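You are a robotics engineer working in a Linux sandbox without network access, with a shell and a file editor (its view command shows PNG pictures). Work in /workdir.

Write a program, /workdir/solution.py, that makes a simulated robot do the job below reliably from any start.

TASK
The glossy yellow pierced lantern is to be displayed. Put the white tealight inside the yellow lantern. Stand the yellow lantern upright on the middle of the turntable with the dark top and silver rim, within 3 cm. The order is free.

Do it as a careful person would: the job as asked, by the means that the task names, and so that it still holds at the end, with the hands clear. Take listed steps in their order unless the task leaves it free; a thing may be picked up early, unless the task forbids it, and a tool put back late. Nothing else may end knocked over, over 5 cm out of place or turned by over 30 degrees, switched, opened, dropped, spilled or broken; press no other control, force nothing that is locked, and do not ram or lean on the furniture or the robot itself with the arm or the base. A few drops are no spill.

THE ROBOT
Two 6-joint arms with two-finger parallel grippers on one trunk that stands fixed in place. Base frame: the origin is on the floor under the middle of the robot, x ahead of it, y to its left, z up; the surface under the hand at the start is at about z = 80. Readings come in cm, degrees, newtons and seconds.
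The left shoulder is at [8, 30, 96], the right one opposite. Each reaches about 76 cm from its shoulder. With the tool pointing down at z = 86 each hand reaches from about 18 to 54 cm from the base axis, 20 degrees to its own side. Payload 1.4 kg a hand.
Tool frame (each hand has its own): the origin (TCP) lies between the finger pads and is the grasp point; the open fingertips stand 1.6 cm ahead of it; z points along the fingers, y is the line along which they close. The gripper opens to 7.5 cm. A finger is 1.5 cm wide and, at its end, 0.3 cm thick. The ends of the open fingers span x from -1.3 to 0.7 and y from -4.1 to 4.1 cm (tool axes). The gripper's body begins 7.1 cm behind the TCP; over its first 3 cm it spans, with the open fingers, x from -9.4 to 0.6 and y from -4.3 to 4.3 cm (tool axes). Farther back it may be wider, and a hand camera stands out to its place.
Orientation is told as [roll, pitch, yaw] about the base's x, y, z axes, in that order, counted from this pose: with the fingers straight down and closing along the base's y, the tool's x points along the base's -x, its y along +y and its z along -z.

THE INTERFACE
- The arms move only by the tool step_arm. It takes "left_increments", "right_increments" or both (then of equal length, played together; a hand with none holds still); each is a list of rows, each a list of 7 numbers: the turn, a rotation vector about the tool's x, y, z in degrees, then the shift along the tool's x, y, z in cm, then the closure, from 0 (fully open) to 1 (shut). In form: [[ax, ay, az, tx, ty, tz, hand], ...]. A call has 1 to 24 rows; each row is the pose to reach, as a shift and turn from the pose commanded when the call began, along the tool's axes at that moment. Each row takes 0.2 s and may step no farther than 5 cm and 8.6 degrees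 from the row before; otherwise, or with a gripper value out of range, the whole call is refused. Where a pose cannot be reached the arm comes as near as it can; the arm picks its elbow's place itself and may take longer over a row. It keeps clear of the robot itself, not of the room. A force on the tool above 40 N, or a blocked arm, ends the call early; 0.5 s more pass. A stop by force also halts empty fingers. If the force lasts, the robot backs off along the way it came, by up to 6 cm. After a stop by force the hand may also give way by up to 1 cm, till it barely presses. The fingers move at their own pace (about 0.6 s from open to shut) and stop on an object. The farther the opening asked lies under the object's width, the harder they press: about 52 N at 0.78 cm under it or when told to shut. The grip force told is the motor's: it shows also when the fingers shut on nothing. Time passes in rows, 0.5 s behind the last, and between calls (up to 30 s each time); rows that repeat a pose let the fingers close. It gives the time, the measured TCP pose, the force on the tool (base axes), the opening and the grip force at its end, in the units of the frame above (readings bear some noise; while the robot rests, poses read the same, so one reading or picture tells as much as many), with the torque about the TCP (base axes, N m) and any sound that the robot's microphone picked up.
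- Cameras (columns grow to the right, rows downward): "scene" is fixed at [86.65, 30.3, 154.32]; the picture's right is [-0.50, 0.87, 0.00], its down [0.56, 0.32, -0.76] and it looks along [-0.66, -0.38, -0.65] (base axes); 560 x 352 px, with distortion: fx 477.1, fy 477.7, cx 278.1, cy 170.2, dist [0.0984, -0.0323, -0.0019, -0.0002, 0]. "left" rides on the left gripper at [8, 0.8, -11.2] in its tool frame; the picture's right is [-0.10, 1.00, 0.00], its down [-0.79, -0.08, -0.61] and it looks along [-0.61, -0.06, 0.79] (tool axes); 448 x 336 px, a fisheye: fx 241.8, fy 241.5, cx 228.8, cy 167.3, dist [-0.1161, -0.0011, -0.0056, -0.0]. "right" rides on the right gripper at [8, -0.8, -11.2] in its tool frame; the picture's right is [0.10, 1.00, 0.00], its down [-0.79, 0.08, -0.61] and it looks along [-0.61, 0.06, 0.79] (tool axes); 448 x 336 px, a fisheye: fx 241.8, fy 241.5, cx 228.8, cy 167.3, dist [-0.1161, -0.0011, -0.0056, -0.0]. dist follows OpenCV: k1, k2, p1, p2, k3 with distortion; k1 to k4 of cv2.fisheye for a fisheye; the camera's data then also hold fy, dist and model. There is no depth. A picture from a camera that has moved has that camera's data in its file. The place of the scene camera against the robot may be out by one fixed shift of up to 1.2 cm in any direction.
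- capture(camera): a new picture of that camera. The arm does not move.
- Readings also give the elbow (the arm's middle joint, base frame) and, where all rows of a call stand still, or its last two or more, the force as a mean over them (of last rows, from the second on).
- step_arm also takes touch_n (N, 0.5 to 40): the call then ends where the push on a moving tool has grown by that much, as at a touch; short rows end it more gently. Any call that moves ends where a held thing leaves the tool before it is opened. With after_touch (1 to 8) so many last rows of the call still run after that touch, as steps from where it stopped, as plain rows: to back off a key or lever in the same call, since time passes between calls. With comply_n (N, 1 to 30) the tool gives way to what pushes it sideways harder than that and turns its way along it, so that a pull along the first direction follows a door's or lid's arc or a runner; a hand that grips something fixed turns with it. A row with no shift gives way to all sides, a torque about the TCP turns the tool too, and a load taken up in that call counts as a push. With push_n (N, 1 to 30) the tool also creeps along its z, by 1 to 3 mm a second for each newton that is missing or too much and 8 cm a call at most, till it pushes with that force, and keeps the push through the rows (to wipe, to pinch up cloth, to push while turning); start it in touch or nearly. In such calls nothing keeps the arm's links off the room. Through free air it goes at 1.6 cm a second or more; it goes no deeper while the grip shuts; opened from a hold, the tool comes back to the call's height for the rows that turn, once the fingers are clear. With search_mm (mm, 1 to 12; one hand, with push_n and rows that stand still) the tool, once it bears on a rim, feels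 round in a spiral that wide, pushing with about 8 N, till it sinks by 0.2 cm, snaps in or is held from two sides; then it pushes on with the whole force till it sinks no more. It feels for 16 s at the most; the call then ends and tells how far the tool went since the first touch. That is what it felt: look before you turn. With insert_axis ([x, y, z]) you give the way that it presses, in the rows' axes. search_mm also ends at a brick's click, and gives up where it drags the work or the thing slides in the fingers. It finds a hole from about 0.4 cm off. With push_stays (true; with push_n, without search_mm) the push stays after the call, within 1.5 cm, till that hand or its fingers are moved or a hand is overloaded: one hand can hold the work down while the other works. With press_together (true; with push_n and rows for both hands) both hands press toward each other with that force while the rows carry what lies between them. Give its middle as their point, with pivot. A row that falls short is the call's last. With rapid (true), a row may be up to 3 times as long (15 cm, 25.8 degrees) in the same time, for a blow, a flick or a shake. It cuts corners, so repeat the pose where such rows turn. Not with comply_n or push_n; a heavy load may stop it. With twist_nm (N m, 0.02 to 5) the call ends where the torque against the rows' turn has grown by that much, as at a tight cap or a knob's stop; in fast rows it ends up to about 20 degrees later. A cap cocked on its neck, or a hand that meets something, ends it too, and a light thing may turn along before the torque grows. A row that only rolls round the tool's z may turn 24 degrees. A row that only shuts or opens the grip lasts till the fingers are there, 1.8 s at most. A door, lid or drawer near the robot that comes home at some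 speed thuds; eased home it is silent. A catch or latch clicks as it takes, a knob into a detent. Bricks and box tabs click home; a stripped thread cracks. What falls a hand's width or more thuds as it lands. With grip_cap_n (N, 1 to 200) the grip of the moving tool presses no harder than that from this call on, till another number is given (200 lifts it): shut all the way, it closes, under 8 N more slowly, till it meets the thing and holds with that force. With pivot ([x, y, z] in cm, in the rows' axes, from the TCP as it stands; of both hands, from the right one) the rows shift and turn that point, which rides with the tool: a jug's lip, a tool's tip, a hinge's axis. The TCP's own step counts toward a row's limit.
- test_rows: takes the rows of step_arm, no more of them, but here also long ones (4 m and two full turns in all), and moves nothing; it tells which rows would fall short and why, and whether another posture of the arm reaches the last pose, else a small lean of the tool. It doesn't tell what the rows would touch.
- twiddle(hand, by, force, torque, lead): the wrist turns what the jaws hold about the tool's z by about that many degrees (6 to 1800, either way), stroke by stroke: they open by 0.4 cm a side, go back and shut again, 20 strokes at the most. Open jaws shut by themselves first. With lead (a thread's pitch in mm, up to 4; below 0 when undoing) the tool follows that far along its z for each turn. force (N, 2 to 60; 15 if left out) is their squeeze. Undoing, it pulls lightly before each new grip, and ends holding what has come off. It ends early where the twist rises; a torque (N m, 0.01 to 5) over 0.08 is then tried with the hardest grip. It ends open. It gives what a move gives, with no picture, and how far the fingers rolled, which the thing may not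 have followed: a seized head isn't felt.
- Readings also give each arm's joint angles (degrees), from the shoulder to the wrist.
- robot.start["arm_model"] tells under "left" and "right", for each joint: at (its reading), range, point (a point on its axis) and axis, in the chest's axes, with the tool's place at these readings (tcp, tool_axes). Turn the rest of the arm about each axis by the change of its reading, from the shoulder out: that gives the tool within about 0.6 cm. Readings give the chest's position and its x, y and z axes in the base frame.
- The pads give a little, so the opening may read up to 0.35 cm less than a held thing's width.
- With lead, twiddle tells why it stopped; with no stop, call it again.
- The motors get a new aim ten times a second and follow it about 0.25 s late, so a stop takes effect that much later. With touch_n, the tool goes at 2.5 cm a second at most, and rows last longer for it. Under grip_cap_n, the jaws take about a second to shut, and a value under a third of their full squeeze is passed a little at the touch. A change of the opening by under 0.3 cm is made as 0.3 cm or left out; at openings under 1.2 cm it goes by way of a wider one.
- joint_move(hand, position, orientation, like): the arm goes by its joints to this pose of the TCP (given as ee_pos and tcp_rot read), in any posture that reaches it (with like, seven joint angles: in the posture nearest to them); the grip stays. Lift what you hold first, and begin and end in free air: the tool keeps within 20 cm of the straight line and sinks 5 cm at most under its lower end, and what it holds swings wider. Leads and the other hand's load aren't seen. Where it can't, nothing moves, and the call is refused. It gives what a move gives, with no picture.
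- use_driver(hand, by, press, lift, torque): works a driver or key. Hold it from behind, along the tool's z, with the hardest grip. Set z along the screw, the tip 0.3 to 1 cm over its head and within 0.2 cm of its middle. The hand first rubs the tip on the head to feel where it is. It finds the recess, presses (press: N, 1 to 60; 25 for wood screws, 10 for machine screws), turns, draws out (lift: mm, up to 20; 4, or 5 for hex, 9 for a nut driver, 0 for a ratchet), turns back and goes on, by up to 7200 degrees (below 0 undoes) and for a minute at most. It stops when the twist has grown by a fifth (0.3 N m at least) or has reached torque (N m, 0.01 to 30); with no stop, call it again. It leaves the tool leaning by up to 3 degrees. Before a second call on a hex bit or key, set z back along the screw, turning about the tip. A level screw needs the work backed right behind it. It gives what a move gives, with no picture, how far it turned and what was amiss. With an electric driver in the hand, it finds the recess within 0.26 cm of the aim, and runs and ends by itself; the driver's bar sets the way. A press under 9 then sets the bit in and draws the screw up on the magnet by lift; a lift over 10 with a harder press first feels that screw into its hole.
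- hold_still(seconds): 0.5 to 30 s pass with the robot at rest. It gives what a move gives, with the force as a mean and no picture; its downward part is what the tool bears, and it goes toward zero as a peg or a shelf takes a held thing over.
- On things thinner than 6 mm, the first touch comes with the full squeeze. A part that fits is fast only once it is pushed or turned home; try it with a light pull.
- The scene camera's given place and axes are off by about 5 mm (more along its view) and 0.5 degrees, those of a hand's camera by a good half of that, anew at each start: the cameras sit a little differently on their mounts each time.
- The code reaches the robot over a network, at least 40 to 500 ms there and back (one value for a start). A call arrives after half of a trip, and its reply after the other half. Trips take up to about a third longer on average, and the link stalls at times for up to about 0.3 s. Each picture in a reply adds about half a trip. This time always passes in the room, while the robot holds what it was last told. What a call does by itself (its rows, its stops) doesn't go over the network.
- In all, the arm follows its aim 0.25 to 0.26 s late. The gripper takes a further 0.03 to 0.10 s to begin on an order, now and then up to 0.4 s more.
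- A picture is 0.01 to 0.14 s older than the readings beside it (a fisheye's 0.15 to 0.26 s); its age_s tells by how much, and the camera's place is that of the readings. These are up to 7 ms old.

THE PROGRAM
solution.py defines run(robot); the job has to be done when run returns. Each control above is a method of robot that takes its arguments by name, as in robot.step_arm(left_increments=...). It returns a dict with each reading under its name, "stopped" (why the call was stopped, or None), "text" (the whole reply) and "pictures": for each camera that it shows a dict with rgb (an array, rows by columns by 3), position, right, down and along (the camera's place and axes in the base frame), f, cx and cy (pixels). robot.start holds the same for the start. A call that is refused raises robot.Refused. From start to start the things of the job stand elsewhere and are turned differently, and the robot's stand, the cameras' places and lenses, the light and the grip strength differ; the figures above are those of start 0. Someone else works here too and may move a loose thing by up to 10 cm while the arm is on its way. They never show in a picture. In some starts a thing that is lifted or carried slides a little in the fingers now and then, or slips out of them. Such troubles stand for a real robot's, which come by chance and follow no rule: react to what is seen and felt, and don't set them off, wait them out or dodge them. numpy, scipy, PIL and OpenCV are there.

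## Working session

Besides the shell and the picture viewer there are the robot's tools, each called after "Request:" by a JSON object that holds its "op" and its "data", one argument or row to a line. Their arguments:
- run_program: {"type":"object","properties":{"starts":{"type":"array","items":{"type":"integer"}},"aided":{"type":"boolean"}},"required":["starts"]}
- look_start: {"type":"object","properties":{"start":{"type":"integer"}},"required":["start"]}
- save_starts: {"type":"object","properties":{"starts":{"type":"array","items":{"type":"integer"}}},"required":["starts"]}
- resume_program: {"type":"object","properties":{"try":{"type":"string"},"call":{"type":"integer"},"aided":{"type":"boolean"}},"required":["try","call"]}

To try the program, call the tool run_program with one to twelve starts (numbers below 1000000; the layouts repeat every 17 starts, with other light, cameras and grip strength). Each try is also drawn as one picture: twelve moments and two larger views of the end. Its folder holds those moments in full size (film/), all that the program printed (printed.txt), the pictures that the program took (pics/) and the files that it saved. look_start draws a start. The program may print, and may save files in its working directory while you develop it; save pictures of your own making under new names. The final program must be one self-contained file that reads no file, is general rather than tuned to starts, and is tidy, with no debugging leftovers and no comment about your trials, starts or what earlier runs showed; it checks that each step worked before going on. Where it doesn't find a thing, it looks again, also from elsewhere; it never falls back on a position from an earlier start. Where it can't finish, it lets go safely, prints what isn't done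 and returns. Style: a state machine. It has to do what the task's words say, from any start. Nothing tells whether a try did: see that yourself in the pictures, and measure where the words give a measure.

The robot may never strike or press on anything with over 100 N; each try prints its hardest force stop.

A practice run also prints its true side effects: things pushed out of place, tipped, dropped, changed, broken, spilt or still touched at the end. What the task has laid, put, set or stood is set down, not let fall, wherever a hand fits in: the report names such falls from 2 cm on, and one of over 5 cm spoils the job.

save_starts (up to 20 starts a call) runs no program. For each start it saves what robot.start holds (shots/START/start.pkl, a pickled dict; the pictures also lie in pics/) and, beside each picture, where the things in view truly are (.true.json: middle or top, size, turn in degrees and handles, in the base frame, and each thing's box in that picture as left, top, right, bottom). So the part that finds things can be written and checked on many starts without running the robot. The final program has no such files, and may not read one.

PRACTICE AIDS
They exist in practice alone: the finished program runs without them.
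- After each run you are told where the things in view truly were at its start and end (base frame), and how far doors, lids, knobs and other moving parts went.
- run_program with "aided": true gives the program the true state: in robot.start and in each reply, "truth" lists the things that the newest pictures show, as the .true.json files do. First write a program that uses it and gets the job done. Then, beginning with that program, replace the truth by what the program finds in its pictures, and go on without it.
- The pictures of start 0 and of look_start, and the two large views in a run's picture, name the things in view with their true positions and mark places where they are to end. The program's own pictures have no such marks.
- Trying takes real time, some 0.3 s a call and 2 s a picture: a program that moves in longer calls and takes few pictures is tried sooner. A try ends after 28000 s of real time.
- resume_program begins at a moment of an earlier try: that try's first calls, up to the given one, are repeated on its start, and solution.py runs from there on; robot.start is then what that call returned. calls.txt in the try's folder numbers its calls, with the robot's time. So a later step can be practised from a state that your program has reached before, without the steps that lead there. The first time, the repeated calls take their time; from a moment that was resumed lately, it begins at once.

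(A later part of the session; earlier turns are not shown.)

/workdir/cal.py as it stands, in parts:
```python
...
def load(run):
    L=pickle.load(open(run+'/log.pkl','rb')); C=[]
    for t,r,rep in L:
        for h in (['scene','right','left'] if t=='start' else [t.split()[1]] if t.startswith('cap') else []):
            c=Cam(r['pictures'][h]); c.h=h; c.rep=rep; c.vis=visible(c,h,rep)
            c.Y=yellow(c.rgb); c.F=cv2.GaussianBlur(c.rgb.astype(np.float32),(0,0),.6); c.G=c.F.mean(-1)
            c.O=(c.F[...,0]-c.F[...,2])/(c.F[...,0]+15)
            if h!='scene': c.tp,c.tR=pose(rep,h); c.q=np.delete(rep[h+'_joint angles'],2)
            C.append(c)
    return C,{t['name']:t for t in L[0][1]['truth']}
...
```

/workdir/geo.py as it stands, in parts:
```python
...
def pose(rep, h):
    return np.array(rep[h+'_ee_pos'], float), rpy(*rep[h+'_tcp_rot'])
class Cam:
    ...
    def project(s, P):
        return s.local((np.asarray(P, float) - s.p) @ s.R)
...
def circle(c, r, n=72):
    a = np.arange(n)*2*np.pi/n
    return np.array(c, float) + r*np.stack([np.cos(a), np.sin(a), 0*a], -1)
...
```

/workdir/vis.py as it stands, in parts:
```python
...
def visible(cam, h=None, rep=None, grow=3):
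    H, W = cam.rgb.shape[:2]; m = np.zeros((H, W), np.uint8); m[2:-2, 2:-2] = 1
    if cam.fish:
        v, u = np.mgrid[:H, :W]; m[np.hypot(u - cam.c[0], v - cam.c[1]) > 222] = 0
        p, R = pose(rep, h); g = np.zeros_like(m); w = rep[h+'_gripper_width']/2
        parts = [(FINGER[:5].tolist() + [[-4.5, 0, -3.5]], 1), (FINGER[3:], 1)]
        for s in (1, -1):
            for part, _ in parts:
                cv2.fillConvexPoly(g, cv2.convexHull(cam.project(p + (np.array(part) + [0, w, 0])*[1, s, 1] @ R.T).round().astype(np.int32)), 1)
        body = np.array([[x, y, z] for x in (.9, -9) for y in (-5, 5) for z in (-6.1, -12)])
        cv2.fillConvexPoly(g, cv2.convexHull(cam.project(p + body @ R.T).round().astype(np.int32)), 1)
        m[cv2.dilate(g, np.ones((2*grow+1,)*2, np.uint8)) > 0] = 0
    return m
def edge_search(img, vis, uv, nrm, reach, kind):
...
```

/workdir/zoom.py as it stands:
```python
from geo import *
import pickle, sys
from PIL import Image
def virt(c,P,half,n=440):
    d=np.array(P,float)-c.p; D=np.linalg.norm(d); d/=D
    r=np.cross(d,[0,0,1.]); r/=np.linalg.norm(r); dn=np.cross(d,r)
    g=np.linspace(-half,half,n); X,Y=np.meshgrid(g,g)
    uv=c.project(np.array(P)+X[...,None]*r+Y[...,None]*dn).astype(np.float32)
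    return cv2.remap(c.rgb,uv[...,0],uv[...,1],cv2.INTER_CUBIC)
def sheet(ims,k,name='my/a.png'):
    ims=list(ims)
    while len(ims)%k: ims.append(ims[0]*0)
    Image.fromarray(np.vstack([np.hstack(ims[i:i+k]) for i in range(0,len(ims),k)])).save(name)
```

View /workdir/my/a.png

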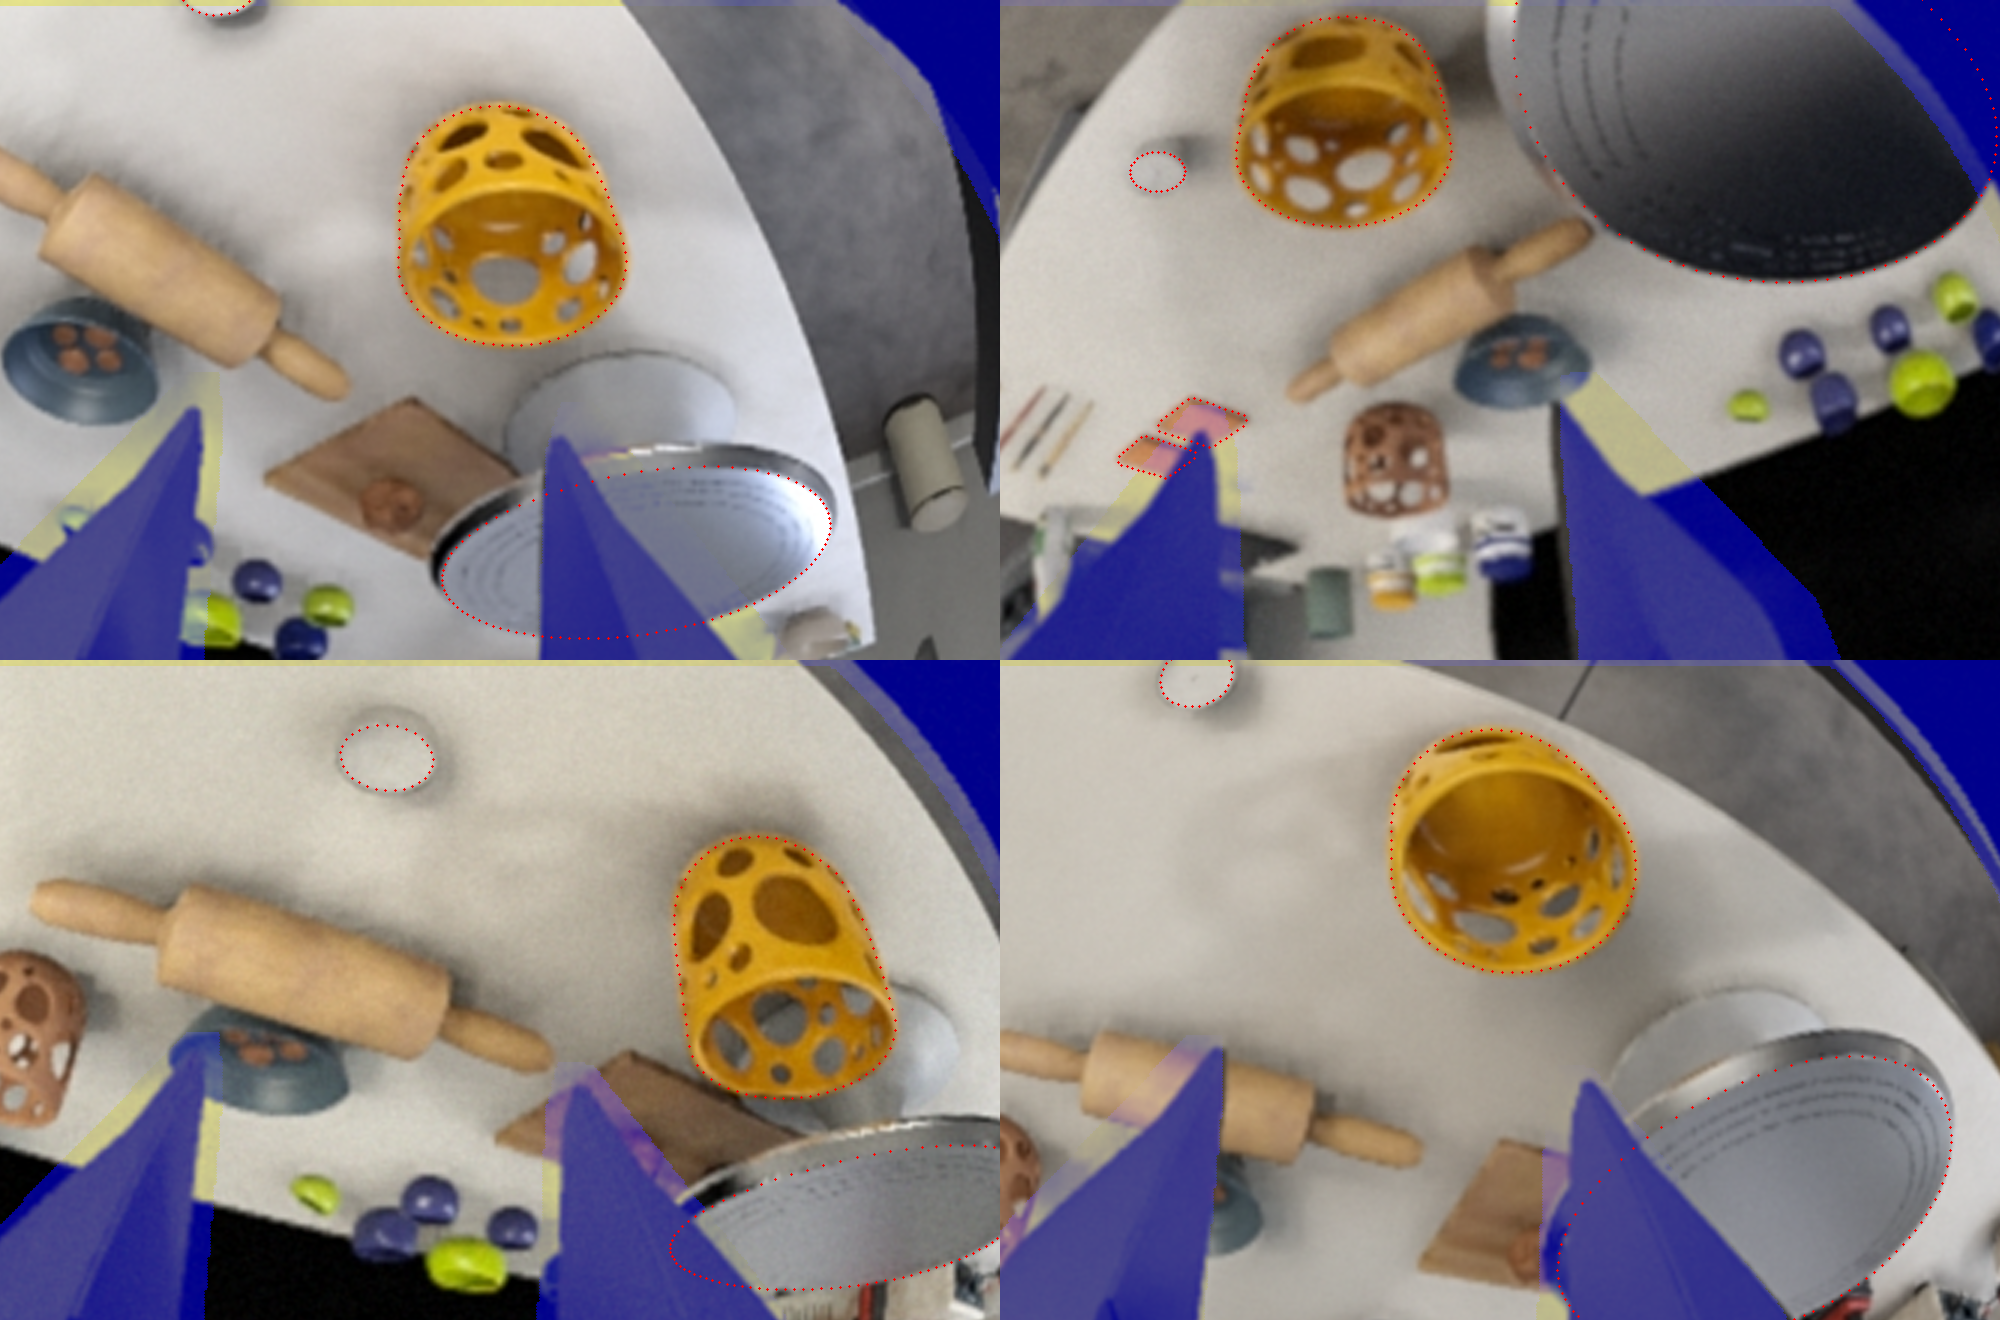

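Request:
{"op": "save_starts", "data": {
  "starts": [17,18,19,20,21,22,23,24,25,26,27,28,29,30,31,32,33,34,35,36]
}}

```text
shots/17: start.pkl, pics/000_scene.true.json, pics/000_right.true.json, pics/000_left.true.json
shots/18: start.pkl, pics/000_scene.true.json, pics/000_right.true.json, pics/000_left.true.json
shots/19: start.pkl, pics/000_scene.true.json, pics/000_right.true.json, pics/000_left.true.json
shots/20: start.pkl, pics/000_scene.true.json, pics/000_right.true.json, pics/000_left.true.json
shots/21: start.pkl, pics/000_scene.true.json, pics/000_right.true.json, pics/000_left.true.json
shots/22: start.pkl, pics/000_scene.true.json, pics/000_right.true.json, pics/000_left.true.json
shots/23: start.pkl, pics/000_scene.true.json, pics/000_right.true.json, pics/000_left.true.json
shots/24: start.pkl, pics/000_scene.true.json, pics/000_right.true.json, pics/000_left.true.json
shots/25: start.pkl, pics/000_scene.true.json, pics/000_right.true.json, pics/000_left.true.json
shots/26: start.pkl, pics/000_scene.true.json, pics/000_right.true.json, pics/000_left.true.json
shots/27: start.pkl, pics/000_scene.true.json, pics/000_right.true.json, pics/000_left.true.json
shots/28: start.pkl, pics/000_scene.true.json, pics/000_right.true.json, pics/000_left.true.json
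shots/29: start.pkl, pics/000_scene.true.json, pics/000_right.true.json, pics/000_left.true.json
shots/30: start.pkl, pics/000_scene.true.json, pics/000_right.true.json, pics/000_left.true.json
shots/31: start.pkl, pics/000_scene.true.json, pics/000_right.true.json, pics/000_left.true.json
shots/32: start.pkl, pics/000_scene.true.json, pics/000_right.true.json, pics/000_left.true.json
shots/33: start.pkl, pics/000_scene.true.json, pics/000_right.true.json, pics/000_left.true.json
shots/34: start.pkl, pics/000_scene.true.json, pics/000_right.true.json, pics/000_left.true.json
shots/35: start.pkl, pics/000_scene.true.json, pics/000_right.true.json, pics/000_left.true.json
shots/36: start.pkl, pics/000_scene.true.json, pics/000_right.true.json, pics/000_left.true.json
```

```bash
cd /workdir; cat > fing.py <<'EOF'
from vis import *
from zoom import sheet
import pickle
np.set_printoptions(precision=2, suppress=True, linewidth=200)
C=[]
for s in range(37):
    st=pickle.load(open(f'shots/{s}/start.pkl','rb'))
    for h in ('left','right'):
        c=Cam(st['pictures'][h]); p,R=pose(st,h); c.p=R.T@(c.p-p); c.R=R.T@c.R; c.w=st[h+'_gripper_width']/2
        c.G=cv2.GaussianBlur(c.rgb.astype(np.float32),(0,0),.6); c.t=np.zeros(3); c.h=h; c.vis=np.ones(c.rgb.shape[:2],np.uint8); C.append(c)
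# polyline round the finger: outer edge to the tip, then back along the pad's far edge
V=np.array([[.7,2.35,-4.9],[.7,1.55,-3],[.7,.78,-1],[.7,.5,.3],[.7,.25,1.5],[.7,0,1.6],[-.1,0,1.5],[-1.2,0,.3],[-2.5,0,-1.3],[-4.3,0,-3.5]])
seg=[(0,1,5),(1,2,5),(2,3,3),(3,4,3),(4,5,1),(6,7,3),(7,8,4),(8,9,5)]
def pts(V,c):
    P=[];D=[]
    for s in (1,-1):
        for a,b,n in seg:
            for t in (np.arange(n)+.5)/n:
                P.append((V[a]*(1-t)+V[b]*t+[0,c.w,0])*[1,s,1]); D.append((V[b]-V[a])*[1,s,1]*s)
    P=np.array(P); D=np.array(D); return P,D
def match(c,V,reach):
    P,D=pts(V,c); u=c.project(P+c.t); d=c.project(P+c.t+D*.01)-u; d/=np.linalg.norm(d,axis=1,keepdims=True); n=np.stack([-d[:,1],d[:,0]],1)
    e,g,ok=edge_search(c.G.mean(-1),c.vis,u,n,reach,'rise'); return e,n,g>6
for it in range(7):
    for c in C:
        for reach in ([10,6,3] if it<2 else [3,2]):
            e,n,m=c.m=match(c,V,reach); P,_=pts(V,c)
            s=least_squares(lambda t:np.r_[((c.project(P+t)-e)*n).sum(1)[m],t/.3],c.t,loss='cauchy',f_scale=max(.4,reach/4)); c.t=s.x
        c.r=s.fun[:-3]
    T=np.array([c.t for c in C]); mean=T.mean(0)
    print(it,mean,T.std(0),np.median([np.median(abs(c.r)) for c in C]),min(len(c.r) for c in C))
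    def full(x):
        W=V.copy(); W[:5,1]=x[:5]; W[5:,0]=x[5:10]; W[:5,0]=x[5]; W[4:6,2]+=0; return W
    for c in C: c.t-=mean
    def f(x):
        W=full(x); return np.concatenate([((c.project(pts(W,c)[0]+c.t)-c.m[0])*c.m[1]).sum(1)[c.m[2]] for c in C])
    s=least_squares(f,np.r_[V[:5,1],V[5:,0]],loss='cauchy',max_nfev=5); V=full(s.x)
print(V); print(T[0::2].mean(0),T[1::2].mean(0),abs(T).max(0))
ims=[]
for c in C[:6]:
    im=cv2.resize(c.rgb,None,fx=3,fy=3,interpolation=cv2.INTER_CUBIC)
    for u in c.project(pts(V,c)[0]+c.t): cv2.circle(im,(int(u[0]*3+1.5),int(u[1]*3+1.5)),1,(255,0,0),-1)
    ims.append(im[340:780,240:1140])
sheet(ims,2)
EOF
time python3 fing.py
```

```text
0 [-0.07  0.01 -0.02] [0.3  0.18 0.24] 0.3226037764911408 45
1 [-0.01  0.01  0.03] [0.3  0.18 0.24] 0.30669528938840207 44
2 [ 0.    0.01 -0.01] [0.3  0.18 0.25] 0.17939355912329671 46
3 [ 0.    0.01 -0.02] [0.3  0.18 0.25] 0.19553413862995764 46
4 [ 0.    0.01 -0.02] [0.3  0.18 0.25] 0.19244001582992998 46
5 [ 0.    0.01 -0.02] [0.3  0.18 0.25] 0.19083138742726707 46
6 [ 0.    0.01 -0.02] [0.3  0.18 0.25] 0.19240764290157503 46
[[ 0.65  2.31 -4.9 ]
 [ 0.65  1.51 -3.  ]
 [ 0.65  0.7  -1.  ]
 [ 0.65  0.5   0.3 ]
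 [ 0.65  0.28  1.5 ]
 [ 0.65  0.    1.6 ]
 [-0.32  0.    1.5 ]
 [-1.47  0.    0.3 ]
 [-2.53  0.   -1.3 ]
 [-3.94  0.   -3.5 ]]
[ 0.04 -0.01 -0.05] [-0.03  0.02  0.02] [0.94 0.37 0.6 ]
real	0m14.980s
user	0m16.614s
sys	0m0.184s
```

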